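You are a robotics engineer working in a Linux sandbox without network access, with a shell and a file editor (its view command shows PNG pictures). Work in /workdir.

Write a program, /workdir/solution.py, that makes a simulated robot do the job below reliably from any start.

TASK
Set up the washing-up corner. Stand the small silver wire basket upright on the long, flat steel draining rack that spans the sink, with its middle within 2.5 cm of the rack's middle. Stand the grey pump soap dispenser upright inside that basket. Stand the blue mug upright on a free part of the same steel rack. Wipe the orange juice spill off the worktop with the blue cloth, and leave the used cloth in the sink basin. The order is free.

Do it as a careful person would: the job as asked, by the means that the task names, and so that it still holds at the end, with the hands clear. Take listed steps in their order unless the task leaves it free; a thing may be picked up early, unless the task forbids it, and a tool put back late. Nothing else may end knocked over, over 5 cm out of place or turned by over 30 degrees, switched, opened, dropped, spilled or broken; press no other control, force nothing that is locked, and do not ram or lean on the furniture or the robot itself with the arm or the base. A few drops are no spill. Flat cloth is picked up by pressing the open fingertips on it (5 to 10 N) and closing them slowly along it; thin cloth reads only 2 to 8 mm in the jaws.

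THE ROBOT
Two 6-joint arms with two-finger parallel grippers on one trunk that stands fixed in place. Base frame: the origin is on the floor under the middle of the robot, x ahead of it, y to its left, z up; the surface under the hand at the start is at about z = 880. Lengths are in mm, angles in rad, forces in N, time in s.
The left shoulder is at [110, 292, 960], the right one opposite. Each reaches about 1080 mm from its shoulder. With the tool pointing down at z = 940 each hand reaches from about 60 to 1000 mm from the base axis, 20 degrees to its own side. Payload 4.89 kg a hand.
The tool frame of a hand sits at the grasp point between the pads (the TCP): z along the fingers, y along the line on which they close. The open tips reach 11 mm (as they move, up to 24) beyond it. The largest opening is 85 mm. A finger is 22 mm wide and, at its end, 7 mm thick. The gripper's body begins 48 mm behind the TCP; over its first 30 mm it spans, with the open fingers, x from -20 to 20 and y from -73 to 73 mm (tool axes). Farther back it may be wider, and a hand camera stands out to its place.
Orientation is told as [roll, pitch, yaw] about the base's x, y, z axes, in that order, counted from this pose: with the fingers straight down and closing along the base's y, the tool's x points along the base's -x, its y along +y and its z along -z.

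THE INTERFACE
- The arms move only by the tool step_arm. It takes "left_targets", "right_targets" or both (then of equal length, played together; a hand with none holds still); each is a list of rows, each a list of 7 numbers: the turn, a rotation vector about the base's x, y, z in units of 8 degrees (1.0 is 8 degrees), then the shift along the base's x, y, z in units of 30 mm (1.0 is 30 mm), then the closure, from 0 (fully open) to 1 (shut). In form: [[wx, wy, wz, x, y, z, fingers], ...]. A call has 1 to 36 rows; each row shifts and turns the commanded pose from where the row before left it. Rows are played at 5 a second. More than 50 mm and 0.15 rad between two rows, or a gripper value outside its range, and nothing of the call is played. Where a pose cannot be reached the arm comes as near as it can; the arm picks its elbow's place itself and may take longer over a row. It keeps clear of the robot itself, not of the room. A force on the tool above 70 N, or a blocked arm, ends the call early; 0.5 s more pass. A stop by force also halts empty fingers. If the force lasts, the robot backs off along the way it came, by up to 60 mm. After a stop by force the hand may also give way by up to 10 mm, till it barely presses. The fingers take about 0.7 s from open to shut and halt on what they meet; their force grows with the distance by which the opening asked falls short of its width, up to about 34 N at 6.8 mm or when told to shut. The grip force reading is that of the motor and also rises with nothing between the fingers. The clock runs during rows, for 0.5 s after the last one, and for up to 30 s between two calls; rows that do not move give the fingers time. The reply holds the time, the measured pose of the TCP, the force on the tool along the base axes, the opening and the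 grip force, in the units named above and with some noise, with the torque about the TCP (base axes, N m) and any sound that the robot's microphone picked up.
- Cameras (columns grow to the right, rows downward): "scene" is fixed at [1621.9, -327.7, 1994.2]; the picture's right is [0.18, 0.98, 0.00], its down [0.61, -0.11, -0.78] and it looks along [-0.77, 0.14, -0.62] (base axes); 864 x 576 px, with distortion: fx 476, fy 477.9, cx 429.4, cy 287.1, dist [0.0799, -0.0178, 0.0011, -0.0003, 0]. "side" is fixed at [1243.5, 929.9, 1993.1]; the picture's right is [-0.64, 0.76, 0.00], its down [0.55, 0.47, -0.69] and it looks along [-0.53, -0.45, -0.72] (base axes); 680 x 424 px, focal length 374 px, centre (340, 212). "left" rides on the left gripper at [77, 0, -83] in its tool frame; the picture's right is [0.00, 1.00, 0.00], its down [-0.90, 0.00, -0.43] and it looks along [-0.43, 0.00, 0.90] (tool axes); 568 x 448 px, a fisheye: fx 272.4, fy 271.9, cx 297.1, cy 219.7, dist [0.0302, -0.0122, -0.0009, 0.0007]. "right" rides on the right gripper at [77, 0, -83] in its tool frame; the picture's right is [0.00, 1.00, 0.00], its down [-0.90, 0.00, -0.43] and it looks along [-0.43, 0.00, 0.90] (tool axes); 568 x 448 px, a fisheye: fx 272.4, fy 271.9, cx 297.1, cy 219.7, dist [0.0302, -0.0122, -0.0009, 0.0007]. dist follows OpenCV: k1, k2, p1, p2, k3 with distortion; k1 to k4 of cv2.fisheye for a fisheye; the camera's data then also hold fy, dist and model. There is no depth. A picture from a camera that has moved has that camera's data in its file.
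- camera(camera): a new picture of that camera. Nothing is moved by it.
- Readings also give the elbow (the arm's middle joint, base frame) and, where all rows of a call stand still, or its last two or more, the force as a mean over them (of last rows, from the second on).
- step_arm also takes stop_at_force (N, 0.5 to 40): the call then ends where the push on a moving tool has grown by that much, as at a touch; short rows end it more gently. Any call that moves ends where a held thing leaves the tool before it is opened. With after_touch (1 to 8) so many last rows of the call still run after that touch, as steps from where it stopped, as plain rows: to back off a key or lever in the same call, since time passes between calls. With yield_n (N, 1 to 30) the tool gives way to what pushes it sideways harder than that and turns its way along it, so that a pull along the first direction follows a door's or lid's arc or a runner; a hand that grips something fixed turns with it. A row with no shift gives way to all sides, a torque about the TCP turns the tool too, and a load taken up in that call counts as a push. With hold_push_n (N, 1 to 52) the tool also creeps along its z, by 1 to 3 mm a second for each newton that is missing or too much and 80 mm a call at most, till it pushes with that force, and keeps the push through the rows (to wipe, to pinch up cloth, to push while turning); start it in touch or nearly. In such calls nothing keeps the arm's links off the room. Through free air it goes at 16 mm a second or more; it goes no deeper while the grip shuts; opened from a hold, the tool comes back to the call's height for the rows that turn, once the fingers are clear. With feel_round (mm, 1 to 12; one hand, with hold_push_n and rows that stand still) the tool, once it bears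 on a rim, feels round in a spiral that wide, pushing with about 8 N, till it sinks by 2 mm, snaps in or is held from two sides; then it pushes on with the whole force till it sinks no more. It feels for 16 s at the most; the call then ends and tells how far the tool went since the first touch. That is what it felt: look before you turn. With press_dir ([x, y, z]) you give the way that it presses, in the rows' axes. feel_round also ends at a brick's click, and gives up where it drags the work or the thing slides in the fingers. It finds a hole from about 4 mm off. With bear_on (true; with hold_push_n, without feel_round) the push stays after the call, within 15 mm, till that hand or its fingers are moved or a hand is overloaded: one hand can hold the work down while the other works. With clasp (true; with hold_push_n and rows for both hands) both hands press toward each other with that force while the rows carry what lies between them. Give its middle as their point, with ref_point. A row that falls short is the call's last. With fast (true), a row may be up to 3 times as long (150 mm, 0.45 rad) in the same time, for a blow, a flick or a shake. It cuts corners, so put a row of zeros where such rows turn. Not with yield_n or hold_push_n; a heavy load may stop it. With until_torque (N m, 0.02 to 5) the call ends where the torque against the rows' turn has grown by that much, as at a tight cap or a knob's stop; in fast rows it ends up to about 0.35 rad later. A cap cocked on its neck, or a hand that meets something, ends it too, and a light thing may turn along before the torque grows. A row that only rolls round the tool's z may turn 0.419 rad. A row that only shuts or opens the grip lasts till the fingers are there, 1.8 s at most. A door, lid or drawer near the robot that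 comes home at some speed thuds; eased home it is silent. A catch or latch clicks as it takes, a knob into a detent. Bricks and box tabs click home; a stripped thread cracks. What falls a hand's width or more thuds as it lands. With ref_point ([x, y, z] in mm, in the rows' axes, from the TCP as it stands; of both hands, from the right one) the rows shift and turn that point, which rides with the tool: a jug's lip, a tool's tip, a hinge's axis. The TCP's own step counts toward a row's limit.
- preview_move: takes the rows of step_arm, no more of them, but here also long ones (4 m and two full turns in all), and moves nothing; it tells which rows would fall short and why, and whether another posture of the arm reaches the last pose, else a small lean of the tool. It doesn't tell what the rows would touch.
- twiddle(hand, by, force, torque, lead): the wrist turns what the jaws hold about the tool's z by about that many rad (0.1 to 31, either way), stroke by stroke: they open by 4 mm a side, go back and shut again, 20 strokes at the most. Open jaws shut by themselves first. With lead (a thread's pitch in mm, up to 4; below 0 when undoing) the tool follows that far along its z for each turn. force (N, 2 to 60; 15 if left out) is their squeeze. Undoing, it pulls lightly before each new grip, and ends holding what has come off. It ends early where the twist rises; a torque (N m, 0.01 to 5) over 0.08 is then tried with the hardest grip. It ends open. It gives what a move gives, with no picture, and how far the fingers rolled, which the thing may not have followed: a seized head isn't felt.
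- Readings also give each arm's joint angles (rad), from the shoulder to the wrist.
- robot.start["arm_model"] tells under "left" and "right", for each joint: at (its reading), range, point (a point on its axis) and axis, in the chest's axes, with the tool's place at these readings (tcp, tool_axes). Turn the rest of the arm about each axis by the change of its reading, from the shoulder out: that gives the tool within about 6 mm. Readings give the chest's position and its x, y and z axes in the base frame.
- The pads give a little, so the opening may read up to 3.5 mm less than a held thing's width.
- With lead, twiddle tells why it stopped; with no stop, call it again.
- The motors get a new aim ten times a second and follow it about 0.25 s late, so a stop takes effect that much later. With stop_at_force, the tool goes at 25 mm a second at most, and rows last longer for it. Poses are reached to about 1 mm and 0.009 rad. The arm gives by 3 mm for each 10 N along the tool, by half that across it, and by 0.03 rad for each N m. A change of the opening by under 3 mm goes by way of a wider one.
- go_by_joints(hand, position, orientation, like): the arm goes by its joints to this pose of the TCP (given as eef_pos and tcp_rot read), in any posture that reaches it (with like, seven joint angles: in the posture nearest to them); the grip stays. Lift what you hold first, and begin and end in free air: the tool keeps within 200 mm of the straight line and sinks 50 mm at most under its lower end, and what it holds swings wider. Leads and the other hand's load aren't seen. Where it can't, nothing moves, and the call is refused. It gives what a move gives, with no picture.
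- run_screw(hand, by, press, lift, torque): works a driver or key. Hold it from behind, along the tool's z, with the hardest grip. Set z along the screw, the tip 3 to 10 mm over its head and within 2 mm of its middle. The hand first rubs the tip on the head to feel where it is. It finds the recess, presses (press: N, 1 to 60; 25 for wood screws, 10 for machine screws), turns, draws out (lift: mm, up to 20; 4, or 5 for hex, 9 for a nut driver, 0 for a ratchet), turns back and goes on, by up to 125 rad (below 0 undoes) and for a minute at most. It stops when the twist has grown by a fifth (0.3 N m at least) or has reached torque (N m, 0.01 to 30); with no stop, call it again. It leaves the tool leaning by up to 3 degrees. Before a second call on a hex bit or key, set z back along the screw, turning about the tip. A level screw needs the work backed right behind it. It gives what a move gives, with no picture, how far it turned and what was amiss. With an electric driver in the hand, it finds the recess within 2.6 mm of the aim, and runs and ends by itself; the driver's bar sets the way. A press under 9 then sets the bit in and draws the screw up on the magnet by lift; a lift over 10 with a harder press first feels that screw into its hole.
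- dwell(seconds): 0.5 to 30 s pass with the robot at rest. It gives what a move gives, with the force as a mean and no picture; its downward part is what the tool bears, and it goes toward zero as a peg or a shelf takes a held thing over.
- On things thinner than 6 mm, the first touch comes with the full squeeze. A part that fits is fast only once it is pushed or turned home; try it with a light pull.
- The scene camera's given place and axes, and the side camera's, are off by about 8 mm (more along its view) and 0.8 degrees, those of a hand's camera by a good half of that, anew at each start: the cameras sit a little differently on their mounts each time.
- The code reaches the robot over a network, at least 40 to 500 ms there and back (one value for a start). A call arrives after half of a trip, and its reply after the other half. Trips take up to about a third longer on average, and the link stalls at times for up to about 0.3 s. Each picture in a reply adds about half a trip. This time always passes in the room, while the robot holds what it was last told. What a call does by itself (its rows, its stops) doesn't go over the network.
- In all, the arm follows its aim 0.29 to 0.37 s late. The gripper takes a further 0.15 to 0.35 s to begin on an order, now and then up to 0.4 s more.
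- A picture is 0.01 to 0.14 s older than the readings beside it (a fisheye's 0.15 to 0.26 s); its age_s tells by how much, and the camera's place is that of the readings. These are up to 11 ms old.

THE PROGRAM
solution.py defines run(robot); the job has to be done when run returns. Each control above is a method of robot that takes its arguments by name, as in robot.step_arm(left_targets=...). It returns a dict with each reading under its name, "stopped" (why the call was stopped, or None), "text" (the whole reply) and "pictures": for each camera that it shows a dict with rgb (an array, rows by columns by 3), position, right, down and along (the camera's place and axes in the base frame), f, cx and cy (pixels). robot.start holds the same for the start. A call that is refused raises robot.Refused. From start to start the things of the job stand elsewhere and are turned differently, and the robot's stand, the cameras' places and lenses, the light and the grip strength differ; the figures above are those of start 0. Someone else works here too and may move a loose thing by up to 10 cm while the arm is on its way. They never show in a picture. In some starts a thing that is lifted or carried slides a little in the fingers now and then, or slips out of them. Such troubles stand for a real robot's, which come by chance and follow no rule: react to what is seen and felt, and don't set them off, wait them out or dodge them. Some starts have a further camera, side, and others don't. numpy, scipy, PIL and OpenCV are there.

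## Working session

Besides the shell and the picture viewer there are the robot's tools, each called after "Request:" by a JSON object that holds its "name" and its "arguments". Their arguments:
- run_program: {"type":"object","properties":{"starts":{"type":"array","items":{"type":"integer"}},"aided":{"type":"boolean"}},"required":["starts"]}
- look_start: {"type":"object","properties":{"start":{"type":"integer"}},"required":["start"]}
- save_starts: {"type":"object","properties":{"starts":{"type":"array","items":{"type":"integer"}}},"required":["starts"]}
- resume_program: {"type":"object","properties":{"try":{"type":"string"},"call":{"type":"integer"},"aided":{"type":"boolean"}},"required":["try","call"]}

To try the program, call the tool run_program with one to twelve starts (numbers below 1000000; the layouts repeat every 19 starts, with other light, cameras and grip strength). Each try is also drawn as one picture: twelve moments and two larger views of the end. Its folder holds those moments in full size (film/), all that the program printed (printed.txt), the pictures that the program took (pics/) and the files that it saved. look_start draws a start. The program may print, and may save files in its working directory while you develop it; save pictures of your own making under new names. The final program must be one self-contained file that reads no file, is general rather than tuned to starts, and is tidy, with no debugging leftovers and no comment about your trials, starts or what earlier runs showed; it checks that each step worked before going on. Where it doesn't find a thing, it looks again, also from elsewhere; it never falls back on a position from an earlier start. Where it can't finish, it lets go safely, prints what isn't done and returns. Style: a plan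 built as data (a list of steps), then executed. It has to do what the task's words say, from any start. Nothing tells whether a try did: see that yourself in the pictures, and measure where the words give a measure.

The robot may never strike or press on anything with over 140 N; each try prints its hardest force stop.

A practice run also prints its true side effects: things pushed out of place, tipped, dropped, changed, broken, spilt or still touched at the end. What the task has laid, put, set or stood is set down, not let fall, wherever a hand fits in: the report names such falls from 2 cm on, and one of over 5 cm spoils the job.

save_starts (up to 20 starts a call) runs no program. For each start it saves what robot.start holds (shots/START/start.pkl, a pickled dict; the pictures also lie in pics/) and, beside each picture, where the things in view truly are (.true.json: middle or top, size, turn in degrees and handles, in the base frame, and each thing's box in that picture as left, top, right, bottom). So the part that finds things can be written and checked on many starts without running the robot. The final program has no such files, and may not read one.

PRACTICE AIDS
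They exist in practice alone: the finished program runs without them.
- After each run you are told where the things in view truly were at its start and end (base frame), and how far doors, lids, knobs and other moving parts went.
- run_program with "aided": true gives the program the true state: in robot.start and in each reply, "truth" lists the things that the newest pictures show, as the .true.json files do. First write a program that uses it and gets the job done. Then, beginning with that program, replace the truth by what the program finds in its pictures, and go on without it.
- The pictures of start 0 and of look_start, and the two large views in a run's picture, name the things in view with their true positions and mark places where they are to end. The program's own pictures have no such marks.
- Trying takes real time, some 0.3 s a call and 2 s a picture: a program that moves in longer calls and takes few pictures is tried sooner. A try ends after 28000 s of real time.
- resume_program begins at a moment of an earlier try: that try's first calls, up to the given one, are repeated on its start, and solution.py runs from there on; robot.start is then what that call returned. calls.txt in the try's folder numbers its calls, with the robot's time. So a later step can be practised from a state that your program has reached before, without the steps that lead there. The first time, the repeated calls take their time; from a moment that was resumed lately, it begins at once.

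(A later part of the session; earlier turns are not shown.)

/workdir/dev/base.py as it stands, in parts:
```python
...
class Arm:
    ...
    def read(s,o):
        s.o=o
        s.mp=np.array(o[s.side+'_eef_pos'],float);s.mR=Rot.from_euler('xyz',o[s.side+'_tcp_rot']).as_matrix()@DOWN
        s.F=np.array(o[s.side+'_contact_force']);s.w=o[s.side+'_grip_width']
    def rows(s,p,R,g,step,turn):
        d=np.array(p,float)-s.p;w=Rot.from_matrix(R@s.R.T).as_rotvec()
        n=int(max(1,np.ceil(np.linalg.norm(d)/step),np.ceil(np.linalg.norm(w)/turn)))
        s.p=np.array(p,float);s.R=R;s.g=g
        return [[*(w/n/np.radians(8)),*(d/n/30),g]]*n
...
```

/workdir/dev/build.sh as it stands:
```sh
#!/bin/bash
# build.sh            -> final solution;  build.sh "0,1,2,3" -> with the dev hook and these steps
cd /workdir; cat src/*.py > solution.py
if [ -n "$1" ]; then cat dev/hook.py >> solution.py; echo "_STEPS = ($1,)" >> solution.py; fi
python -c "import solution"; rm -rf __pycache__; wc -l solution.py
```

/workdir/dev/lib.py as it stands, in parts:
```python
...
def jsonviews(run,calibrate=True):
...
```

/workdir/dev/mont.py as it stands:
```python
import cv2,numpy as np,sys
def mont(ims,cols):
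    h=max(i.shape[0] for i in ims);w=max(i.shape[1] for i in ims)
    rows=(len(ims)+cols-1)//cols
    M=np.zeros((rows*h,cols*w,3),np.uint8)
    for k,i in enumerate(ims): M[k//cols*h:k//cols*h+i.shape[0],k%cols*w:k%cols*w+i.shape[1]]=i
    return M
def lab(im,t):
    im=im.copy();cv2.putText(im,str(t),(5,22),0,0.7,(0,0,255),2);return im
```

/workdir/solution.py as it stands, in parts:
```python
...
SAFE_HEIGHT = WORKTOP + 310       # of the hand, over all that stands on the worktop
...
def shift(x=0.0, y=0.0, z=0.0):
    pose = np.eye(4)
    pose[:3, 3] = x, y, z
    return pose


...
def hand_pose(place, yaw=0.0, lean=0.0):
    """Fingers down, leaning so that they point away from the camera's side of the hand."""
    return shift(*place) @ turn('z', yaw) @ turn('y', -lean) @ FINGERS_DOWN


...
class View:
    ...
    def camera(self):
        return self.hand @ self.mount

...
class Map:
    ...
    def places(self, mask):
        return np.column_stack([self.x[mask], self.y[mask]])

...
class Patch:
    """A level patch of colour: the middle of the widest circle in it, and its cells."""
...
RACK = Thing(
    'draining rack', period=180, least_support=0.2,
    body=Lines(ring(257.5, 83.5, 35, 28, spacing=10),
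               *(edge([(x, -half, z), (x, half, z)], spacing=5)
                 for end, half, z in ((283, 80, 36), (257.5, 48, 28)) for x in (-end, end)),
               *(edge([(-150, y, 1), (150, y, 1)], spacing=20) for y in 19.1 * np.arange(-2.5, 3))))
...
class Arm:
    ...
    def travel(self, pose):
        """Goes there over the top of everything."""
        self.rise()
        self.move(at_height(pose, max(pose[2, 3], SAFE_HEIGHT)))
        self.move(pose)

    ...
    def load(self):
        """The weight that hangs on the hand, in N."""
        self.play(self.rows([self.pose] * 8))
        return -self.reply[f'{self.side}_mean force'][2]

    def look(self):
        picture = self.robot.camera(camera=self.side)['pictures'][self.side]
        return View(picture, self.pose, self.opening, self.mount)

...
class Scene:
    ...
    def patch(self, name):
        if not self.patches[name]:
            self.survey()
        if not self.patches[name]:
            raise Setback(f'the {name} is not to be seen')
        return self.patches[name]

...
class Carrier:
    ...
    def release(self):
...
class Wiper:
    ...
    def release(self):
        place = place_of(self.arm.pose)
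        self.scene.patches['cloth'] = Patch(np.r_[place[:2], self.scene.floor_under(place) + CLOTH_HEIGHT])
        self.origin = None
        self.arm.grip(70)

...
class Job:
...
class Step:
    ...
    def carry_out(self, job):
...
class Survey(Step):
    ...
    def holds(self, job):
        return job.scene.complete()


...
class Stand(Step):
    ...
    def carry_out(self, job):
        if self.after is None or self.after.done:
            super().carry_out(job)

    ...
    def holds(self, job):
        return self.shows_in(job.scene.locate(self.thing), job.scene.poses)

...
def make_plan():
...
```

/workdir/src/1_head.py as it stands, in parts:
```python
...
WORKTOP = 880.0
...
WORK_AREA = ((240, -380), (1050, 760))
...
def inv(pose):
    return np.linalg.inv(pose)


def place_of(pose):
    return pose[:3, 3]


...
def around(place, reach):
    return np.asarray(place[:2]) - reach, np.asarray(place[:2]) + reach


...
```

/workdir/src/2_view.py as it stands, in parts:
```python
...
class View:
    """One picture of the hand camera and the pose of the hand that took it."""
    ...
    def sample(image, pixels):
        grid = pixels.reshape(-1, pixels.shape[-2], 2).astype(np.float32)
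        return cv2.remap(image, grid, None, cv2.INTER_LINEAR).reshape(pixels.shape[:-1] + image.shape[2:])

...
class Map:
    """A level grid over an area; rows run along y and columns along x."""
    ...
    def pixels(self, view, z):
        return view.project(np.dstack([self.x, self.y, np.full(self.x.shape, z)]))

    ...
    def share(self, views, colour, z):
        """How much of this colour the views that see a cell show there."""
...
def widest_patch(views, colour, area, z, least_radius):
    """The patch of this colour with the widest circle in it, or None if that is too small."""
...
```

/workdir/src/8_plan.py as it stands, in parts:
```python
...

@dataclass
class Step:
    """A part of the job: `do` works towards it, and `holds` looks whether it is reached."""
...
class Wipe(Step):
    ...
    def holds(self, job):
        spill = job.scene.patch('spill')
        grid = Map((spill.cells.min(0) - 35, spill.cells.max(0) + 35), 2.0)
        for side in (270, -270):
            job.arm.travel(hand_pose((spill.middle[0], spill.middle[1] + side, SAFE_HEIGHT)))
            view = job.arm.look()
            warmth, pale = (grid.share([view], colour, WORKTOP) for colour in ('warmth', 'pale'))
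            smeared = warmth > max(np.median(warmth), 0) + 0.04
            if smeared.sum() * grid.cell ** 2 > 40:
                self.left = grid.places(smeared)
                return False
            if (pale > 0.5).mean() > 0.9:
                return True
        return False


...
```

```bash
cd /workdir; cat dev/hook.py | head -70; ls dev; sed -n '160,218p' runs/020_start221/calls.txt | tr '\n' ';'; python3 - <<'E'
exec(open('/workdir/dev/lib.py').read())
for r in ('020_start221','020_start213'):
    V=jsonviews(r);print(r);print(np.array2string(V[0].mount,precision=5,separator=','))
    sp=widest_patch(V[:6],'orange',WORK_AREA,WORKTOP,15);print(sp.middle,sp.cells.min(0),sp.cells.max(0))
    pickle.dump((V[0].mount,sp.middle,sp.cells),open(f'/tmp/{r}.pk','wb'))
E
```

```text
# ======================================================= DEV HOOK
import pickle as _pk, time as _tm, traceback as _tb
np.set_printoptions(precision=1, suppress=True, linewidth=200)
_T0 = _tm.time(); _LOG = []; _T = {}; _now = [0.0]; _F = []
def _log(*a):
    if not _F: _F.append(open('log.txt', 'w'))
    print(f'[{len(_LOG)} v{len(_V) - 1} t{_now[0]:.0f} r{_tm.time() - _T0:.0f}]', *a, file=_F[0], flush=True)
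class _Rec:
    def __init__(s, r): s._r = r; s.start = r.start; s.Refused = r.Refused
    def __getattr__(s, n):
        f = getattr(s._r, n)
        def call(**k):
            o = f(**k); _LOG.append((n, 0, 0)); _now[0] = o.get('time') or _now[0]
            for t in o.get('truth') or []: _T[t['name']] = t
            if n == 'step_arm':
                extra = [l for l in o['text'].split('\n') if not l.startswith(('left_', 'right_', 'chest', 'time', 'left j', 'right j')) and 'so far' not in l]
                if extra: _log('   TEXT', str(extra)[:150], o['left_eef_pos'], o['left_contact_force'])
            return o
        return call
def _true(th):
    n = {RACK: 'wire draining rack', BASKET: 'wire sponge basket', DISPENSER: 'soap dispenser', MUG: 'mug'}[th]; t = _T.get(n)
    if t is None: return None
    if th is RACK: return shift(*t['top']) @ turn('z', t['yaw'] + 90)
    if th is BASKET: return shift(*t['top']) @ turn('z', t['yaw']) @ shift(-35, 0, -4)
    if th is DISPENSER: return shift(*t['centre']) @ turn('z', t['yaw'] - 90) @ shift(0, 0, -79)
    return shift(*t['centre']) @ turn('z', t['yaw']) @ shift(-19, 0, -47)
def _sp(p, th=None):
    if p is None: return 'None'
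    s = f'{place_of(p)} y{yaw_of(p):.0f} t{tilt_of(p):.1f}'
    q = _true(th) if th else None
    return s + (f' ERR {place_of(p) - place_of(q)} {(yaw_of(p) - yaw_of(q) + 180) % 360 - 180:.0f}' if q is not None else '')
def _wrap(owner, name, after=None, before=None):
    f = getattr(owner, name) if owner else globals()[name]
    def g(*a, **k):
        if before: before(*a, **k)
        try: r = f(*a, **k)
        except Setback as e:
            if not getattr(e, 'logged', 0): _log('SETBACK', name, e); e.logged = 1
            raise
        if after: after(r, *a, **k)
        return r
    if owner: setattr(owner, name, g)
    else: globals()[name] = g
_wrap(None, 'best_fit', lambda r, th, v, *a: _log('  fit', th.name, len(v), _sp(r, th), '' if r is None else f'{support(th.body, v, r):.2f}'))
_wrap(None, 'orient', lambda r, th, *a: _log('  orient', _sp(r, th)) if th is not RACK else 0)
_wrap(None, 'fit_in_hand', lambda r, th, v, e: _log('  hand', th.name, _sp(r, th), f'{support(th.body, [v], r):.2f}', np.array(gap(r, e)), 'w', v.opening))
_wrap(None, 'widest_patch', lambda r, v, c, *a, **k: _log('  patch', c, len(v), r and (r.middle, len(r.cells) * 9)))
_wrap(Scene, 'survey', lambda r, s: _log('survey done; mount', place_of(s.arm.mount)))
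_wrap(Scene, 'confirm'); _wrap(Scene, 'locate')
_wrap(Carrier, 'choose_grasp', lambda r, s, th: _log('grasp', th.name, _sp(s.scene.poses[th] @ r), 'clear', round(clearance(hand_balls(th.opening), [s.scene.poses[th] @ r], s.scene.columns(th)))))
_wrap(Carrier, 'route', lambda r, s, *a: _log('route', [_sp(p) for p in r]))
_wrap(Carrier, 'lower', lambda r, s, g: _log('lower', r, 'dz', round(s.arm.pose[2, 3] - g[2, 3], 1), s.arm.reply['left_contact_force']))
for _n in ('pick', 'place', 'stand_where_it_hangs', 'release'): _wrap(Carrier, _n, None, lambda s, *a, n=_n, **k: _log(n))
for _n in ('pick', 'wipe', 'lay_down'): _wrap(Wiper, _n, None, lambda s, *a, n=_n, **k: _log('cloth', n))
_wrap(Wiper, 'check_hold', lambda r, s: _log('has_cloth', s.arm.opening))
_wrap(Carrier, 'put_back', None, lambda s: s.thing and _log('put_back'))
_wrap(Arm, 'approach')
_wrap(Arm, 'load', lambda r, s: _log('load', r))
_wrap(Arm, 'grip', lambda r, s, o: _log('  grip', o, s.opening))
for _c in (Survey, Stand, Wipe, Stow, Review, Withdraw): _wrap(_c, 'holds', lambda r, s, j: _log('HOLDS', s.text, r))
_V = []
def _seen(r, s):
    _V.append(dict(call=len(_LOG), hand=r.hand, opening=r.opening, mount=r.mount, truth=dict(_T), pic={k: x for k, x in r.picture.items() if k != 'rgb'}))
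_wrap(Arm, 'look', _seen)
_run = run; _plan = make_plan
def make_plan(): return [s for i, s in enumerate(_plan()) if i in _STEPS]
def run(robot):
    t0 = _tm.time(); c0 = _tm.process_time()
a1.py
a10.py
a2.py
a3.py
a4.py
a5.py
a6.py
a7.py
a8.py
a9.py
b1.py
b2.py
b3.py
b4.py
b5.py
base.py
build.sh
c1.py
c2.py
c3.py
c4.py
c5.py
c6.py
c7.py
cal.py
cam.py
cases.py
chk019.py
chk019b.py
chk019c.py
cloth213.png
d1.py
d2.py
d3.py
end_019.png
end_020.png
faults.py
hook.py
lib.py
mont.py
pl.sh
q4.npy
solution_011.py
solution_019.py
spill_019.png
spill_020.png
streak.png
t1.py
t10.py
t11.py
t12.py
t2.py
t3.py
t4.py
t5.py
t6.py
t7.py
t8.py
t9.py
tab.py
160 284.3 s camera;161 289.5 s preview_move;162 289.6 s preview_move;163 294.4 s step_arm;164 295.6 s step_arm;165 295.8 s camera;166 296.0 s preview_move;167 299.2 s step_arm;168 300.3 s step_arm;169 300.5 s camera;170 301.7 s step_arm;171 304.9 s step_arm;172 306.1 s step_arm;173 313.5 s step_arm;174 313.6 s camera;175 317.6 s step_arm;176 317.7 s camera;177 321.3 s step_arm;178 327.3 s step_arm;179 329.5 s step_arm;180 331.4 s step_arm;181 331.6 s camera;182 335.3 s step_arm;183 335.4 s camera;184 337.9 s step_arm;185 340.7 s step_arm;186 341.9 s step_arm;187 344.7 s step_arm;188 347.5 s step_arm;189 348.7 s step_arm;190 351.4 s step_arm;191 354.2 s step_arm;192 355.4 s step_arm;193 358.2 s step_arm;194 361.0 s step_arm;195 363.8 s step_arm;196 364.9 s step_arm;197 367.6 s step_arm;198 368.7 s step_arm;199 368.9 s camera;200 371.9 s step_arm;201 372.1 s camera;202 375.0 s step_arm;203 383.0 s step_arm;204 386.3 s step_arm;205 388.1 s step_arm;206 390.5 s step_arm;207 393.0 s step_arm;208 395.4 s step_arm;209 396.6 s step_arm;210 396.7 s camera;211 397.0 s preview_move;212 400.3 s step_arm;213 401.5 s step_arm;214 401.6 s camera;215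 401.8 s preview_move;216 405.4 s step_arm;217 406.6 s step_arm;218 406.8 s camera;020_start221
[[  0.00008, -0.90156, -0.43265, 76.69428],
 [  1.     , -0.00062,  0.00148, -1.84623],
 [ -0.0016 , -0.43265,  0.90156,-85.32346],
 [  0.     ,  0.     ,  0.     ,  1.     ]]
[378. 316. 880.] [345. 271.] [408. 349.]
020_start213
[[ -0.00391, -0.90488, -0.42566, 76.76781],
 [  0.99999, -0.00284, -0.00316, -6.31588],
 [  0.00165, -0.42567,  0.90488,-85.40934],
 [  0.     ,  0.     ,  0.     ,  1.     ]]
[378. 268. 880.] [348. 220.] [408. 298.]
```

```bash
cd /workdir; cp solution.py dev/solution_021.py; cat > dev/mkresume.py <<'E'
import sys,pickle,numpy as np
run,case=sys.argv[1:3]
mount,mid,cells=pickle.load(open(f'/tmp/{run}.pk','rb'))
dy=-50 if '213' in run else 0
s=open('/workdir/dev/solution_021.py').read()+f'''

def run(robot):
    start = dict(robot.start); start['pictures'] = {{c: robot.camera(camera=c)['pictures'][c] for c in ('left', 'right')}}
    robot.start = start
    job, plan = Job(robot), make_plan()
    job.arm.mount = np.array({mount.tolist()}); job.scene.surveys = 1
    job.scene.poses[RACK] = shift(687, 545 + {dy}, 849)
    job.scene.patches['spill'] = Patch(np.array({mid.tolist()}), np.array({cells.tolist()}))
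    job.arm.closure = 1.0
    wipe, stow = plan[4], plan[5]
    if {case!r} == 'smear':
        job.wiper.origin = np.array([455., -190, 880])
        print('holds', wipe.holds(job), None if wipe.left is None else (wipe.left.min(0), wipe.left.max(0)))
    else:
        print('opening', job.arm.opening)
        job.wiper.release()
    wipe.carry_out(job); stow.carry_out(job)
    print('done', wipe.done, stow.done)
'''
open('/workdir/solution.py','w').write(s)
E
python3 dev/mkresume.py 020_start221 smear
```

```text
(no output)
```

Request:
{"name": "resume_program", "arguments": {"try": "020_start221", "call": 196}}

```text
start 221: the program ran to its end; ended at 435 s after 36 calls; force stops 0; side effects: none; picture: runs/022_start221/film.png
truly, at the start (base frame, mm): wire sponge basket top [354.0, 123.0, 884.0], turned -90.0 degrees; wire draining rack top [687.0, 545.0, 849.0], turned -90.0 degrees; soap dispenser middle [370.0, 20.0, 959.0], turned -90.0 degrees; mug middle [836.0, 379.0, 927.0], turned -138.0 degrees; dish cloth middle [449.0, -184.0, 896.0], its own corners [[412.0, -139.0, 881.0], [379.0, -215.0, 881.0], [521.0, -233.0, 881.0], [525.0, -63.0, 892.0]], 29% lying open; sink top [590.0, 880.0, 683.0], turned -90.0 degrees; soap pump middle [366.0, 20.0, 1073.0], slid to -0.0 (shut 0.0, open 12.0); pump collar middle [370.0, 20.0, 973.0], turned -90.0 degrees; sponge middle [510.0, 350.0, 896.0]; bottle brush middle [553.0, 150.0, 912.0], turned -90.0 degrees; scouring pad middle [645.0, 245.0, 885.0], turned -86.0 degrees; dish brush middle [557.0, -180.0, 900.0], turned -91.0 degrees; side plate middle [690.0, 60.0, 890.0], turned -90.0 degrees; yellow spout cover middle [878.0, 249.0, 1097.0], turned to -0.0 degrees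 (shut 0.0, open 176.0)
truly, at the end (base frame, mm): wire sponge basket top [720.0, 548.0, 854.0], turned 0.0 degrees; wire draining rack top [687.0, 545.0, 849.0], turned -90.0 degrees; soap dispenser middle [703.0, 548.0, 934.0], turned 0.0 degrees; mug middle [504.0, 546.0, 897.0], turned 177.0 degrees; dish cloth middle [577.0, 831.0, 703.0], its own corners [[518.0, 874.0, 685.0], [527.0, 830.0, 685.0], [628.0, 811.0, 683.0], [619.0, 838.0, 683.0]], 16% lying open; sink top [590.0, 880.0, 683.0], turned -90.0 degrees; tap spout middle [774.0, 934.0, 1063.0], turned to 0.0 degrees (shut 0.0, open -50.0); green spout cover middle [830.0, 846.0, 1057.0], turned to 175.9 degrees (shut 0.0, open 176.0); inner shelf hook middle [837.0, 748.0, 1036.0], slid to 0.0 (shut 0.0, open -40.0); outer shelf hook middle [837.0, 708.0, 1036.0], slid to 0.0 (shut 0.0, open -15.0); flask lid with green cover middle [889.0, 845.0, 1044.0], turned -91.0 degrees; spout seal middle [878.0, 743.0, 1027.0], turned -90.0 degrees; wire drying shelf top [905.0, 815.0, 1022.0], turned -90.0 degrees; sealing ring middle [885.0, 741.0, 1024.0], turned -90.0 degrees; tap lever middle [823.0, 953.0, 966.0], turned to -0.0 degrees (shut 0.0, open 28.0); green cover release button middle [927.0, 845.0, 1050.0], slid to -0.0 (shut 0.0, open 3.0)
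truly, parts that move: soap pump slides from 0 (shut) to 12 (open) mm: -0 at the start, -0 to -0 on the way, -0 at the end; yellow spout cover turns from 0 (shut) to 176 (open) degrees: -0 at the start, -0 to -0 on the way, -0 at the end; outer shelf hook slides from 0 (shut) to -15 (open) mm: 0 at the start, 0 to 0 on the way, 0 at the end; bottle holder slides from 0 (shut) to 350 (open) mm: 0.1 at the start, 0.1 to 0.1 on the way, 0.1 at the end; inner shelf hook slides from 0 (shut) to -40 (open) mm: 0 at the start, 0 to 0 on the way, 0 at the end; spray bottle trigger turns from 0 (shut) to 20 (open) degrees: -0 at the start, -0 to -0 on the way, -0 at the end; green spout cover turns from 0 (shut) to 176 (open) degrees: 175.9 at the start, 175.9 to 175.9 on the way, 175.9 at the end; tap spout turns from 0 (shut) to -50 (open) degrees: 0 at the start, 0 to 0 on the way, 0 at the end
holds True None
done True True
```

```bash
cd /workdir; ls runs/022_start221/pics | grep png | tr '\n' ' '; python3 - <<'E'
exec(open('/workdir/dev/lib.py').read())
mount,mid,cells=pickle.load(open('/tmp/020_start221.pk','rb'))
V0=jsonviews('020_start221');nominal=jsonviews('020_start221',False)[0].mount
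def load(f):
    p=json.load(open(f[:-3]+'json'));p['rgb']=cv2.imread(f)[...,::-1]
    C=shift(*p['position']);C[:3,:3]=Rotation.from_matrix(np.transpose([p[k] for k in ('right','down','along')])).as_matrix()
    v=View(p,C@inv(nominal),5.,mount);v.file=f;return v
W=[load(f) for f in sorted(glob.glob('/workdir/runs/022_start221/pics/*_left.png'))]
W=[v for v in W if abs(v.hand[0,3]-378)<15 and abs(v.hand[1,3]-586)<15]
g=Map(around(mid,80),0.6);G=Map((cells.min(0)-35,cells.max(0)+35),2.0);rows=[]
for v in [V0[-4]]+W:
    t=G.share([v],'warmth',WORKTOP);d=t-max(np.median(t),0)
    print(os.path.basename(v.file),place_of(v.hand),'max',d.max().round(3),'area',(d>.04).sum()*4)
    rows.append(v.sample(v.rgb,g.pixels(v,WORKTOP))[...,::-1])
cv2.imwrite('/workdir/dev/streak2.png',np.hstack(rows))
E
```

```text
232_left.png 233_right.png 236_left.png 237_left.png 240_left.png 257_left.png 258_left.png 260_left.png 270_left.png 236_left.png [ 584.9  827.3 1192.7] max 0.08 area 112
236_left.png [ 377.5  588.1 1191.9] max 0.058 area 24
237_left.png [ 377.4  588.1 1191.8] max 0.059 area 32
257_left.png [ 377.4  586.6 1191.7] max 0.008 area 0
258_left.png [ 377.4  586.6 1191.7] max 0.007 area 0
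```

View /workdir/dev/streak2.png

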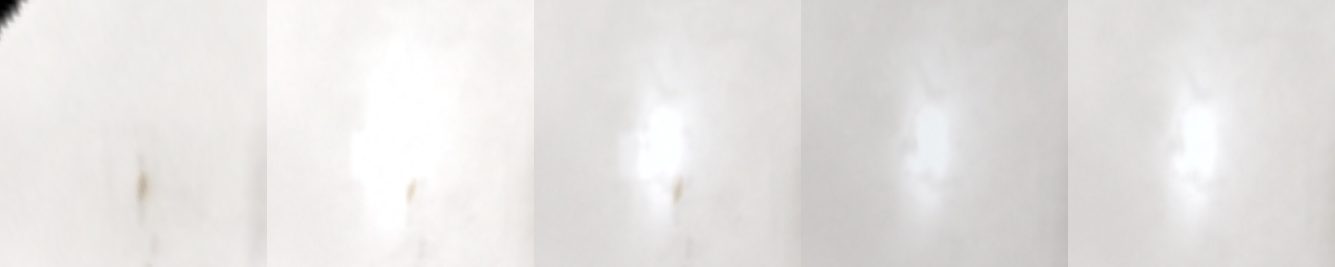

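```bash
cd /workdir; python3 - <<'E'
exec(open('/workdir/dev/lib.py').read())
out=[]
for r in [os.path.basename(p) for b in ('011','018','019','020','021') for p in sorted(glob.glob(f'/workdir/runs/{b}_start*'))]:
    V=jsonviews(r,calibrate=False)
    sp=widest_patch(V[:6],'orange',WORK_AREA,WORKTOP,15)
    g=Map((sp.cells.min(0)-35,sp.cells.max(0)+35),2.0)
    v=[v for v in V[-8:] if np.abs(place_of(v.hand)[:2]-sp.middle[:2]-(0,270)).max()<20][0]
    t=g.share([v],'warmth',WORKTOP);d=t-max(np.median(t),0)
    out.append(f'{r[:3]}/{r[9:]}:{d.max():.3f},{(d>.04).sum()*4}')
print(' '.join(out))
def sub(f,a,b):
    s=open(f).read(); assert s.count(a)==1,(f,a); open(f,'w').write(s.replace(a,b))
s=open('src/8_plan.py').read()
a=s[s.index("        spill = job.scene.patch('spill')\n        grid"):s.index("@dataclass\nclass Stow")]
sub('src/8_plan.py',a,'''        """Looks from both sides, as a lamp's reflection can hide a smear."""
        spill, smeared, bare = job.scene.patch('spill'), False, False
        grid = Map((spill.cells.min(0) - 35, spill.cells.max(0) + 35), 2.0)
        for side in (-270, 270):
            job.arm.travel(hand_pose((spill.middle[0], spill.middle[1] + side, SAFE_HEIGHT)))
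            view = job.arm.look()
            warmth, pale = (grid.share([view], colour, WORKTOP) for colour in ('warmth', 'pale'))
            smeared, bare = smeared | (warmth > max(np.median(warmth), 0) + 0.04), bare | (pale > 0.5)
        if smeared.sum() * grid.cell ** 2 > 20:
            self.left = grid.places(smeared)
            return False
        return bare.mean() > 0.9


''')
E
dev/build.sh; cp solution.py dev/solution_021.py; python3 dev/mkresume.py 020_start221 smear
```

```text
011/100:0.006,0 011/101:0.011,0 011/102:-0.000,0 011/103:0.006,0 011/104:-0.000,0 011/105:0.011,0 011/106:-0.000,0 011/107:0.008,0 011/108:0.017,0 011/109:0.017,0 011/110:0.009,0 011/111:0.013,0 018/1001:0.013,0 018/1017:0.017,0 018/1033:-0.000,0 018/104:-0.000,0 018/1070:-0.000,0 018/1086:0.008,0 018/15:-0.000,0 018/47:0.011,0 019/200:0.008,0 019/201:0.014,0 019/202:0.009,0 019/203:0.005,0 019/204:0.007,0 019/205:-0.000,0 019/206:0.005,0 019/207:0.005,0 019/208:0.006,0 019/209:0.006,0 019/210:0.008,0 019/211:0.032,0 020/212:0.009,0 020/213:-0.000,0 020/214:0.002,0 020/215:0.007,0 020/216:0.029,0 020/217:0.012,0 020/218:0.009,0 020/219:0.010,0 020/220:0.011,0 020/221:0.058,32 020/222:0.015,0 020/223:0.009,0 021/213:0.037,0 021/221:0.051,16
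1283 solution.py
```

Request:
{"name": "resume_program", "arguments": {"try": "020_start221", "call": 196}}

```text
start 221: the program ran to its end; ended at 428 s after 36 calls; force stops 0; side effects: none; picture: runs/023_start221/film.png
truly, at the start (base frame, mm): wire sponge basket top [354.0, 123.0, 884.0], turned -90.0 degrees; wire draining rack top [687.0, 545.0, 849.0], turned -90.0 degrees; soap dispenser middle [370.0, 20.0, 959.0], turned -90.0 degrees; mug middle [836.0, 379.0, 927.0], turned -138.0 degrees; dish cloth middle [449.0, -184.0, 896.0], its own corners [[412.0, -139.0, 881.0], [379.0, -215.0, 881.0], [521.0, -233.0, 881.0], [525.0, -63.0, 892.0]], 29% lying open; sink top [590.0, 880.0, 683.0], turned -90.0 degrees; soap pump middle [366.0, 20.0, 1073.0], slid to -0.0 (shut 0.0, open 12.0); pump collar middle [370.0, 20.0, 973.0], turned -90.0 degrees; sponge middle [510.0, 350.0, 896.0]; bottle brush middle [553.0, 150.0, 912.0], turned -90.0 degrees; scouring pad middle [645.0, 245.0, 885.0], turned -86.0 degrees; dish brush middle [557.0, -180.0, 900.0], turned -91.0 degrees; side plate middle [690.0, 60.0, 890.0], turned -90.0 degrees; yellow spout cover middle [878.0, 249.0, 1097.0], turned to -0.0 degrees (shut 0.0, open 176.0)
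truly, at the end (base frame, mm): wire sponge basket top [720.0, 548.0, 854.0], turned 0.0 degrees; wire draining rack top [687.0, 545.0, 849.0], turned -90.0 degrees; soap dispenser middle [703.0, 548.0, 934.0], turned 0.0 degrees; mug middle [504.0, 546.0, 897.0], turned 177.0 degrees; dish cloth middle [577.0, 832.0, 703.0], its own corners [[498.0, 874.0, 685.0], [528.0, 827.0, 685.0], [625.0, 811.0, 687.0], [620.0, 835.0, 683.0]], 16% lying open; sink top [590.0, 880.0, 683.0], turned -90.0 degrees; tap spout middle [774.0, 934.0, 1063.0], turned to 0.0 degrees (shut 0.0, open -50.0); green spout cover middle [830.0, 846.0, 1057.0], turned to 175.9 degrees (shut 0.0, open 176.0); inner shelf hook middle [837.0, 748.0, 1036.0], slid to 0.0 (shut 0.0, open -40.0); outer shelf hook middle [837.0, 708.0, 1036.0], slid to 0.0 (shut 0.0, open -15.0); flask lid with green cover middle [889.0, 845.0, 1044.0], turned -91.0 degrees; spout seal middle [878.0, 743.0, 1027.0], turned -90.0 degrees; wire drying shelf top [905.0, 815.0, 1022.0], turned -90.0 degrees; sealing ring middle [885.0, 741.0, 1024.0], turned -90.0 degrees; tap lever middle [823.0, 953.0, 966.0], turned to -0.0 degrees (shut 0.0, open 28.0); green cover release button middle [927.0, 845.0, 1050.0], slid to -0.0 (shut 0.0, open 3.0)
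truly, parts that move: soap pump slides from 0 (shut) to 12 (open) mm: -0 at the start, -0 to -0 on the way, -0 at the end; yellow spout cover turns from 0 (shut) to 176 (open) degrees: -0 at the start, -0 to -0 on the way, -0 at the end; tap spout turns from 0 (shut) to -50 (open) degrees: 0 at the start, 0 to 0 on the way, 0 at the end; green spout cover turns from 0 (shut) to 176 (open) degrees: 175.9 at the start, 175.9 to 175.9 on the way, 175.9 at the end; inner shelf hook slides from 0 (shut) to -40 (open) mm: 0 at the start, 0 to 0 on the way, 0 at the end; outer shelf hook slides from 0 (shut) to -15 (open) mm: 0 at the start, 0 to 0 on the way, 0 at the end; tap lever turns from 0 (shut) to 28 (open) degrees: -0 at the start, -0 to -0 on the way, -0 at the end; tap temperature hub turns from -25 (shut) to 35 (open) degrees: 0 at the start, 0 to 0 on the way, 0 at the end
holds False (array([382., 344.]), array([386., 358.]))
done True True
```

```bash
cd /workdir; cat src/*.py | cmp - dev/solution_021.py && echo "dev/solution_021.py = current src"; python3 dev/mkresume.py 020_start213 pinch; tail -18 solution.py | cut -c1-140
```

```text
dev/solution_021.py = current src

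def run(robot):
    start = dict(robot.start); start['pictures'] = {c: robot.camera(camera=c)['pictures'][c] for c in ('left', 'right')}
    robot.start = start
    job, plan = Job(robot), make_plan()
    job.arm.mount = np.array([[-0.003911440513937028, -0.9048763254960942, -0.42565659420452207, 76.7678096783987], [0.9999909937367623, -0.
    job.scene.poses[RACK] = shift(687, 545 + -50, 849)
    job.scene.patches['spill'] = Patch(np.array([378.0, 268.0, 880.0]), np.array([[384.0, 220.0], [387.0, 220.0], [378.0, 223.0], [381.0, 22
    job.arm.closure = 1.0
    wipe, stow = plan[4], plan[5]
    if 'pinch' == 'smear':
        job.wiper.origin = np.array([455., -190, 880])
        print('holds', wipe.holds(job), None if wipe.left is None else (wipe.left.min(0), wipe.left.max(0)))
    else:
        print('opening', job.arm.opening)
        job.wiper.release()
    wipe.carry_out(job); stow.carry_out(job)
    print('done', wipe.done, stow.done)
```

Request:
{"name": "resume_program", "arguments": {"try": "020_start213", "call": 169}}

```text
start 213: the program ran to its end; ended at 429 s after 59 calls; force stops 0; side effects: none; picture: runs/024_start213/film.png
truly, at the start (base frame, mm): wire sponge basket top [435.0, 83.0, 884.0], turned -90.0 degrees; wire draining rack top [686.0, 495.0, 849.0], turned -90.0 degrees; soap dispenser middle [370.0, -30.0, 959.0], turned -90.0 degrees; mug middle [770.0, 252.0, 927.0], turned -90.0 degrees; dish cloth middle [449.0, -234.0, 896.0], its own corners [[412.0, -189.0, 881.0], [379.0, -265.0, 881.0], [521.0, -283.0, 881.0], [525.0, -113.0, 892.0]], 29% lying open; sink top [590.0, 830.0, 683.0], turned -90.0 degrees; soap pump middle [366.0, -30.0, 1073.0], slid to -0.0 (shut 0.0, open 12.0); pump collar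 middle [370.0, -30.0, 973.0], turned -90.0 degrees; sponge middle [510.0, 300.0, 896.0]; bottle brush middle [553.0, 100.0, 912.0], turned -90.0 degrees; scouring pad middle [645.0, 195.0, 885.0], turned -86.0 degrees; dish brush middle [557.0, -230.0, 900.0], turned -91.0 degrees; steel flask middle [867.0, 580.0, 1021.0], turned -89.0 degrees; side plate middle [690.0, 10.0, 890.0], turned -90.0 degrees
truly, at the end (base frame, mm): wire sponge basket top [721.0, 499.0, 854.0], turned 1.0 degrees; wire draining rack top [687.0, 495.0, 849.0], turned -90.0 degrees; soap dispenser middle [704.0, 499.0, 934.0], turned 0.0 degrees; mug middle [534.0, 485.0, 897.0], turned -40.0 degrees; dish cloth middle [562.0, 784.0, 702.0], its own corners [[496.0, 836.0, 685.0], [524.0, 778.0, 685.0], [615.0, 772.0, 689.0], [600.0, 796.0, 683.0]], 16% lying open; sink top [590.0, 830.0, 683.0], turned -90.0 degrees; tap spout middle [773.0, 884.0, 1063.0], turned to 0.0 degrees (shut 0.0, open -50.0); green spout cover middle [830.0, 797.0, 1057.0], turned to 175.9 degrees (shut 0.0, open 176.0); inner shelf hook middle [836.0, 698.0, 1036.0], slid to 0.0 (shut 0.0, open -40.0); outer shelf hook middle [836.0, 658.0, 1036.0], slid to 0.0 (shut 0.0, open -15.0); flask lid with green cover middle [889.0, 796.0, 1044.0], turned -91.0 degrees; spout seal middle [878.0, 693.0, 1027.0], turned -90.0 degrees; sealing ring middle [884.0, 691.0, 1024.0], turned -90.0 degrees; tap lever middle [823.0, 903.0, 966.0], turned to -0.0 degrees (shut 0.0, open 28.0); green cover release button middle [927.0, 795.0, 1050.0], slid to -0.0 (shut 0.0, open 3.0); soap pump middle [704.0, 495.0, 1048.0], slid to -0.0 (shut 0.0, open 12.0)
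truly, parts that move: soap pump slides from 0 (shut) to 12 (open) mm: -0 at the start, -0 to -0 on the way, -0 at the end; yellow spout cover turns from 0 (shut) to 176 (open) degrees: -0 at the start, -0 to -0 on the way, -0 at the end; outer shelf hook slides from 0 (shut) to -15 (open) mm: 0 at the start, 0 to 0 on the way, 0 at the end; inner shelf hook slides from 0 (shut) to -40 (open) mm: 0 at the start, 0 to 0 on the way, 0 at the end; bottle holder slides from 0 (shut) to 350 (open) mm: 0.1 at the start, 0.1 to 0.1 on the way, 0.1 at the end; spray bottle trigger turns from 0 (shut) to 20 (open) degrees: -0 at the start, -0 to -0 on the way, -0 at the end; green spout cover turns from 0 (shut) to 176 (open) degrees: 175.9 at the start, 175.9 to 175.9 on the way, 175.9 at the end; tap spout turns from 0 (shut) to -50 (open) degrees: 0 at the start, 0 to 0 on the way, 0 at the end
opening 24.8
done True True
```

```bash
cd /workdir; dev/build.sh; cmp solution.py dev/solution_021.py && echo "clean build in place"; tail -9 solution.py; python3 - <<'E'
import glob,os,json,cv2,numpy as np
F=sorted(glob.glob('/workdir/runs/024_start213/pics/*_left.png'));ims=[]
for f in F:
    p=json.load(open(f[:-3]+'json'))
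    im=cv2.resize(cv2.imread(f),None,fx=.55,fy=.55,interpolation=cv2.INTER_AREA)
    cv2.putText(im,f"{os.path.basename(f)[:3]} cam {np.round(p['position']).astype(int)}",(3,14),0,0.45,(0,0,255),1);ims.append(im)
while len(ims)%4: ims.append(np.zeros_like(ims[0]))
cv2.imwrite('/workdir/dev/pinch213.png',np.vstack([np.hstack(ims[i:i+4]) for i in range(0,len(ims),4)]))
E
```

```text
1283 solution.py
clean build in place


def run(robot):
    job, plan = Job(robot), make_plan()
    for step in plan:
        step.carry_out(job)
    for step in plan:
        if not step.done:
            print(f'Not done: {step.text}')
```

View /workdir/dev/pinch213.png

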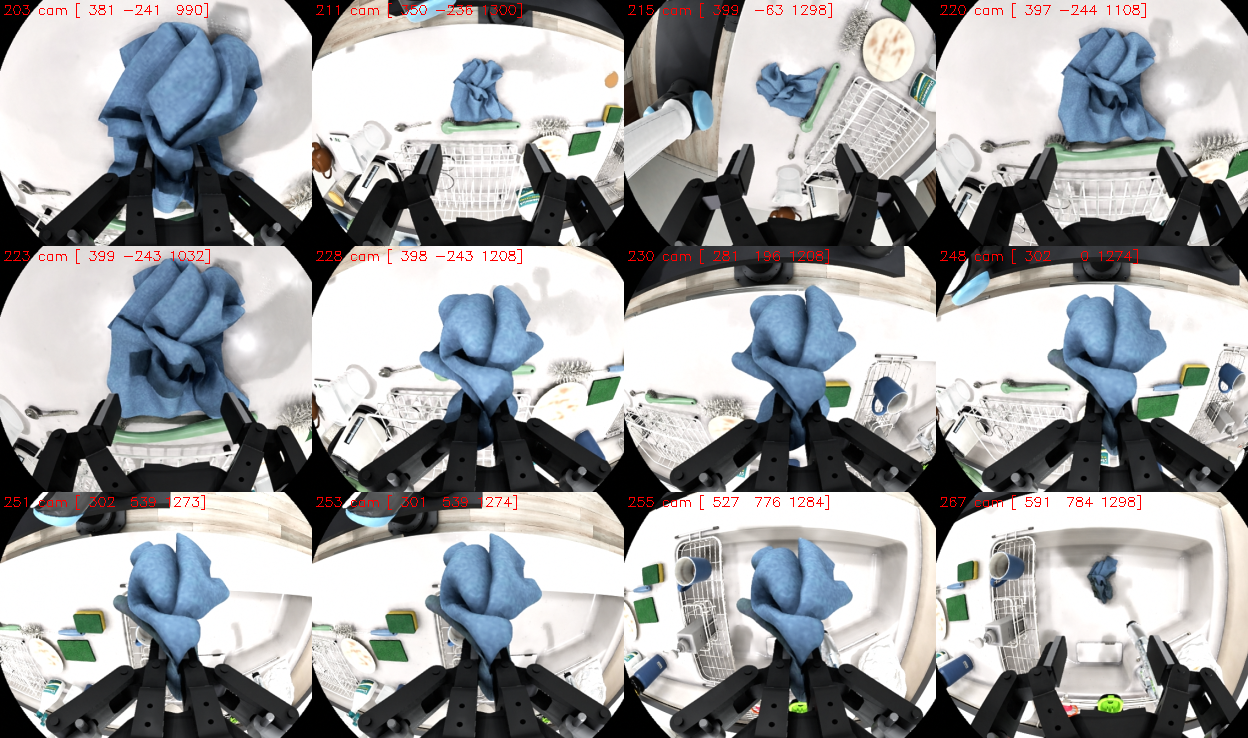

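Request:
{"name": "run_program", "arguments": {"starts": [224,225,226,227,228,229,230,231,232,233,234,235]}}

```text
start 224: the program ran to its end; ended at 555 s after 297 calls; force stops 0; side effects: none; picture: runs/025_start224/film.png
truly, at the start (base frame, mm): wire sponge basket top [334.0, 107.0, 884.0], turned -90.0 degrees; wire draining rack top [687.0, 545.0, 849.0], turned -90.0 degrees; soap dispenser middle [370.0, 20.0, 959.0], turned -90.0 degrees; mug middle [770.0, 302.0, 927.0], turned -90.0 degrees; dish cloth middle [449.0, -184.0, 896.0], its own corners [[412.0, -139.0, 881.0], [379.0, -215.0, 881.0], [521.0, -233.0, 881.0], [525.0, -63.0, 892.0]], 29% lying open; sink top [590.0, 880.0, 683.0], turned -90.0 degrees; soap pump middle [366.0, 20.0, 1073.0], slid to -0.0 (shut 0.0, open 12.0); pump collar middle [370.0, 20.0, 973.0], turned -90.0 degrees; sponge middle [510.0, 350.0, 896.0]; dish brush middle [557.0, -180.0, 900.0], turned -91.0 degrees; bottle brush middle [553.0, 150.0, 912.0], turned -90.0 degrees; side plate middle [690.0, 60.0, 890.0], turned -90.0 degrees; scouring pad middle [645.0, 245.0, 885.0], turned -86.0 degrees; steel flask middle [867.0, 630.0, 1021.0], turned -89.0 degrees; tumbler middle [692.0, -300.0, 950.0], turned -90.0 degrees; outer shelf hook middle [837.0, 708.0, 1036.0], slid to 0.0 (shut 0.0, open -15.0)
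truly, at the end (base frame, mm): wire sponge basket top [722.0, 547.0, 854.0], turned 0.0 degrees; wire draining rack top [687.0, 545.0, 849.0], turned -90.0 degrees; soap dispenser middle [707.0, 548.0, 934.0], turned -1.0 degrees; mug middle [532.0, 533.0, 897.0], turned -44.0 degrees; dish cloth middle [572.0, 828.0, 703.0], its own corners [[509.0, 869.0, 685.0], [525.0, 818.0, 685.0], [614.0, 799.0, 687.0], [605.0, 834.0, 683.0]], 16% lying open; sink top [590.0, 880.0, 683.0], turned -90.0 degrees; soap pump middle [707.0, 544.0, 1048.0], slid to -0.0 (shut 0.0, open 12.0); pump collar middle [707.0, 548.0, 948.0], turned -1.0 degrees; outer shelf hook middle [837.0, 708.0, 1036.0], slid to 0.0 (shut 0.0, open -15.0); steel flask middle [867.0, 630.0, 1021.0], turned -89.0 degrees; inner shelf hook middle [837.0, 748.0, 1036.0], slid to 0.0 (shut 0.0, open -40.0); green spout cover middle [830.0, 846.0, 1057.0], turned to 175.9 degrees (shut 0.0, open 176.0); spout seal middle [878.0, 743.0, 1027.0], turned -90.0 degrees; sealing ring middle [885.0, 741.0, 1024.0], turned -90.0 degrees; tap spout middle [774.0, 934.0, 1063.0], turned to 0.0 degrees (shut 0.0, open -50.0); flask lid with green cover middle [889.0, 845.0, 1044.0], turned -91.0 degrees
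truly, parts that move: soap pump slides from 0 (shut) to 12 (open) mm: -0 at the start, -0 to -0 on the way, -0 at the end; outer shelf hook slides from 0 (shut) to -15 (open) mm: 0 at the start, 0 to 0 on the way, 0 at the end; spray bottle trigger turns from 0 (shut) to 20 (open) degrees: -0 at the start, -0 to -0 on the way, -0 at the end; inner shelf hook slides from 0 (shut) to -40 (open) mm: 0 at the start, 0 to 0 on the way, 0 at the end; yellow cover release button slides from 0 (shut) to 3 (open) mm: -0 at the start, -0 to -0 on the way, -0 at the end; yellow spout cover turns from 0 (shut) to 176 (open) degrees: -0 at the start, -0 to -0 on the way, -0 at the end; bottle holder slides from 0 (shut) to 350 (open) mm: 0.1 at the start, 0.1 to 0.1 on the way, 0.1 at the end; green spout cover turns from 0 (shut) to 176 (open) degrees: 175.9 at the start, 175.9 to 175.9 on the way, 175.9 at the end
stand the soap dispenser in the basket: the soap dispenser has slipped in the fingers
stand the mug on a free part of the rack: stopped in row 7 (left hand): the held thing left the tool; the commanded pose is now the measured one
stand the mug on a free part of the rack: the mug is no longer where it was

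start 225: the program ran to its end; ended at 468 s after 229 calls; force stops 0; side effects: none; picture: runs/025_start225/film.png
truly, at the start (base frame, mm): wire sponge basket top [457.0, 43.0, 884.0], turned -90.0 degrees; wire draining rack top [687.0, 545.0, 849.0], turned -90.0 degrees; soap dispenser middle [370.0, 20.0, 959.0], turned -90.0 degrees; mug middle [883.0, 384.0, 927.0], turned -88.0 degrees; dish cloth middle [449.0, -184.0, 896.0], its own corners [[412.0, -139.0, 881.0], [379.0, -215.0, 881.0], [521.0, -233.0, 881.0], [525.0, -63.0, 892.0]], 29% lying open; sink top [590.0, 880.0, 683.0], turned -90.0 degrees; soap pump middle [366.0, 20.0, 1073.0], slid to -0.0 (shut 0.0, open 12.0); pump collar middle [370.0, 20.0, 973.0], turned -90.0 degrees; dish brush middle [557.0, -180.0, 900.0], turned -91.0 degrees; sponge middle [510.0, 350.0, 896.0]; bottle brush middle [553.0, 150.0, 912.0], turned -90.0 degrees; steel flask middle [867.0, 630.0, 1021.0], turned -89.0 degrees; outer shelf hook middle [837.0, 708.0, 1036.0], slid to 0.0 (shut 0.0, open -15.0); side plate middle [690.0, 60.0, 890.0], turned -90.0 degrees; inner shelf hook middle [837.0, 748.0, 1036.0], slid to 0.0 (shut 0.0, open -40.0); spray bottle trigger middle [879.0, 66.0, 1105.0], turned to -0.0 degrees (shut 0.0, open 20.0)
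truly, at the end (base frame, mm): wire sponge basket top [721.0, 548.0, 854.0], turned 0.0 degrees; wire draining rack top [687.0, 545.0, 849.0], turned -90.0 degrees; soap dispenser middle [703.0, 549.0, 934.0], turned 0.0 degrees; mug middle [530.0, 532.0, 897.0], turned -53.0 degrees; dish cloth middle [576.0, 836.0, 702.0], its own corners [[542.0, 897.0, 684.0], [525.0, 836.0, 685.0], [610.0, 792.0, 685.0], [611.0, 832.0, 683.0]], 17% lying open; sink top [590.0, 880.0, 683.0], turned -90.0 degrees; soap pump middle [703.0, 545.0, 1048.0], slid to -0.0 (shut 0.0, open 12.0); pump collar middle [703.0, 549.0, 948.0], turned 0.0 degrees; outer shelf hook middle [837.0, 708.0, 1036.0], slid to 0.0 (shut 0.0, open -15.0); steel flask middle [867.0, 630.0, 1021.0], turned -89.0 degrees; inner shelf hook middle [837.0, 748.0, 1036.0], slid to 0.0 (shut 0.0, open -40.0); green spout cover middle [830.0, 846.0, 1057.0], turned to 175.9 degrees (shut 0.0, open 176.0); spout seal middle [878.0, 743.0, 1027.0], turned -90.0 degrees; sealing ring middle [885.0, 741.0, 1024.0], turned -90.0 degrees; tap spout middle [774.0, 934.0, 1063.0], turned to 0.0 degrees (shut 0.0, open -50.0); flask lid with green cover middle [889.0, 845.0, 1044.0], turned -91.0 degrees
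truly, parts that move: soap pump slides from 0 (shut) to 12 (open) mm: -0 at the start, -0 to -0 on the way, -0 at the end; outer shelf hook slides from 0 (shut) to -15 (open) mm: 0 at the start, 0 to 0 on the way, 0 at the end; inner shelf hook slides from 0 (shut) to -40 (open) mm: 0 at the start, 0 to 0 on the way, 0 at the end; spray bottle trigger turns from 0 (shut) to 20 (open) degrees: -0 at the start, -0 to -0 on the way, -0 at the end; green spout cover turns from 0 (shut) to 176 (open) degrees: 175.9 at the start, 175.9 to 175.9 on the way, 175.9 at the end; bottle holder slides from 0 (shut) to 350 (open) mm: 0.1 at the start, 0.1 to 0.1 on the way, 0.1 at the end; yellow cover release button slides from 0 (shut) to 3 (open) mm: -0 at the start, -0 to -0 on the way, -0 at the end; yellow spout cover turns from 0 (shut) to 176 (open) degrees: -0 at the start, -0 to -0 on the way, -0 at the end

start 226: the program ran to its end; ended at 481 s after 220 calls; force stops 0; side effects: none; picture: runs/025_start226/film.png
truly, at the start (base frame, mm): wire sponge basket top [288.0, 124.0, 884.0], turned -90.0 degrees; wire draining rack top [687.0, 545.0, 849.0], turned -90.0 degrees; soap dispenser middle [370.0, 20.0, 959.0], turned -90.0 degrees; mug middle [772.0, 391.0, 927.0], turned -9.0 degrees; dish cloth middle [449.0, -184.0, 896.0], its own corners [[412.0, -139.0, 881.0], [379.0, -215.0, 881.0], [521.0, -233.0, 881.0], [525.0, -63.0, 892.0]], 29% lying open; sink top [590.0, 880.0, 683.0], turned -90.0 degrees; soap pump middle [366.0, 20.0, 1073.0], slid to -0.0 (shut 0.0, open 12.0); pump collar middle [370.0, 20.0, 973.0], turned -90.0 degrees; bottle brush middle [553.0, 150.0, 912.0], turned -90.0 degrees; sponge middle [510.0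, 350.0, 896.0]; dish brush middle [557.0, -180.0, 900.0], turned -91.0 degrees; side plate middle [690.0, 60.0, 890.0], turned -90.0 degrees; scouring pad middle [645.0, 245.0, 885.0], turned -86.0 degrees; spray bottle trigger middle [879.0, 66.0, 1105.0], turned to -0.0 degrees (shut 0.0, open 20.0); tumbler middle [692.0, -300.0, 950.0], turned -90.0 degrees; steel flask middle [867.0, 630.0, 1021.0], turned -89.0 degrees
truly, at the end (base frame, mm): wire sponge basket top [722.0, 546.0, 854.0], turned 1.0 degrees; wire draining rack top [687.0, 545.0, 849.0], turned -90.0 degrees; soap dispenser middle [704.0, 547.0, 934.0], turned 0.0 degrees; mug middle [534.0, 557.0, 897.0], turned 41.0 degrees; dish cloth middle [576.0, 831.0, 703.0], its own corners [[501.0, 867.0, 685.0], [533.0, 818.0, 685.0], [621.0, 802.0, 683.0], [613.0, 839.0, 683.0]], 16% lying open; sink top [590.0, 880.0, 683.0], turned -90.0 degrees; soap pump middle [704.0, 543.0, 1048.0], slid to -0.0 (shut 0.0, open 12.0); pump collar middle [704.0, 547.0, 948.0], turned 0.0 degrees; outer shelf hook middle [837.0, 708.0, 1036.0], slid to 0.0 (shut 0.0, open -15.0); steel flask middle [867.0, 630.0, 1021.0], turned -89.0 degrees; inner shelf hook middle [837.0, 748.0, 1036.0], slid to 0.0 (shut 0.0, open -40.0); green spout cover middle [830.0, 846.0, 1057.0], turned to 175.9 degrees (shut 0.0, open 176.0); spout seal middle [878.0, 743.0, 1027.0], turned -90.0 degrees; sealing ring middle [885.0, 741.0, 1024.0], turned -90.0 degrees; tap spout middle [774.0, 934.0, 1063.0], turned to 0.0 degrees (shut 0.0, open -50.0); flask lid with green cover middle [889.0, 845.0, 1044.0], turned -91.0 degrees
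truly, parts that move: soap pump slides from 0 (shut) to 12 (open) mm: -0 at the start, -0 to -0 on the way, -0 at the end; spray bottle trigger turns from 0 (shut) to 20 (open) degrees: -0 at the start, -0 to -0 on the way, -0 at the end; outer shelf hook slides from 0 (shut) to -15 (open) mm: 0 at the start, 0 to 0 on the way, 0 at the end; yellow cover release button slides from 0 (shut) to 3 (open) mm: -0 at the start, -0 to -0 on the way, -0 at the end; yellow spout cover turns from 0 (shut) to 176 (open) degrees: -0 at the start, -0 to -0 on the way, -0 at the end; bottle holder slides from 0 (shut) to 350 (open) mm: 0.1 at the start, 0.1 to 0.1 on the way, 0.1 at the end; inner shelf hook slides from 0 (shut) to -40 (open) mm: 0 at the start, 0 to 0 on the way, 0 at the end; green spout cover turns from 0 (shut) to 176 (open) degrees: 175.9 at the start, 175.9 to 175.9 on the way, 175.9 at the end

start 227: the program ran to its end; ended at 392 s after 227 calls; force stops 0; side effects: none; picture: runs/025_start227/film.png
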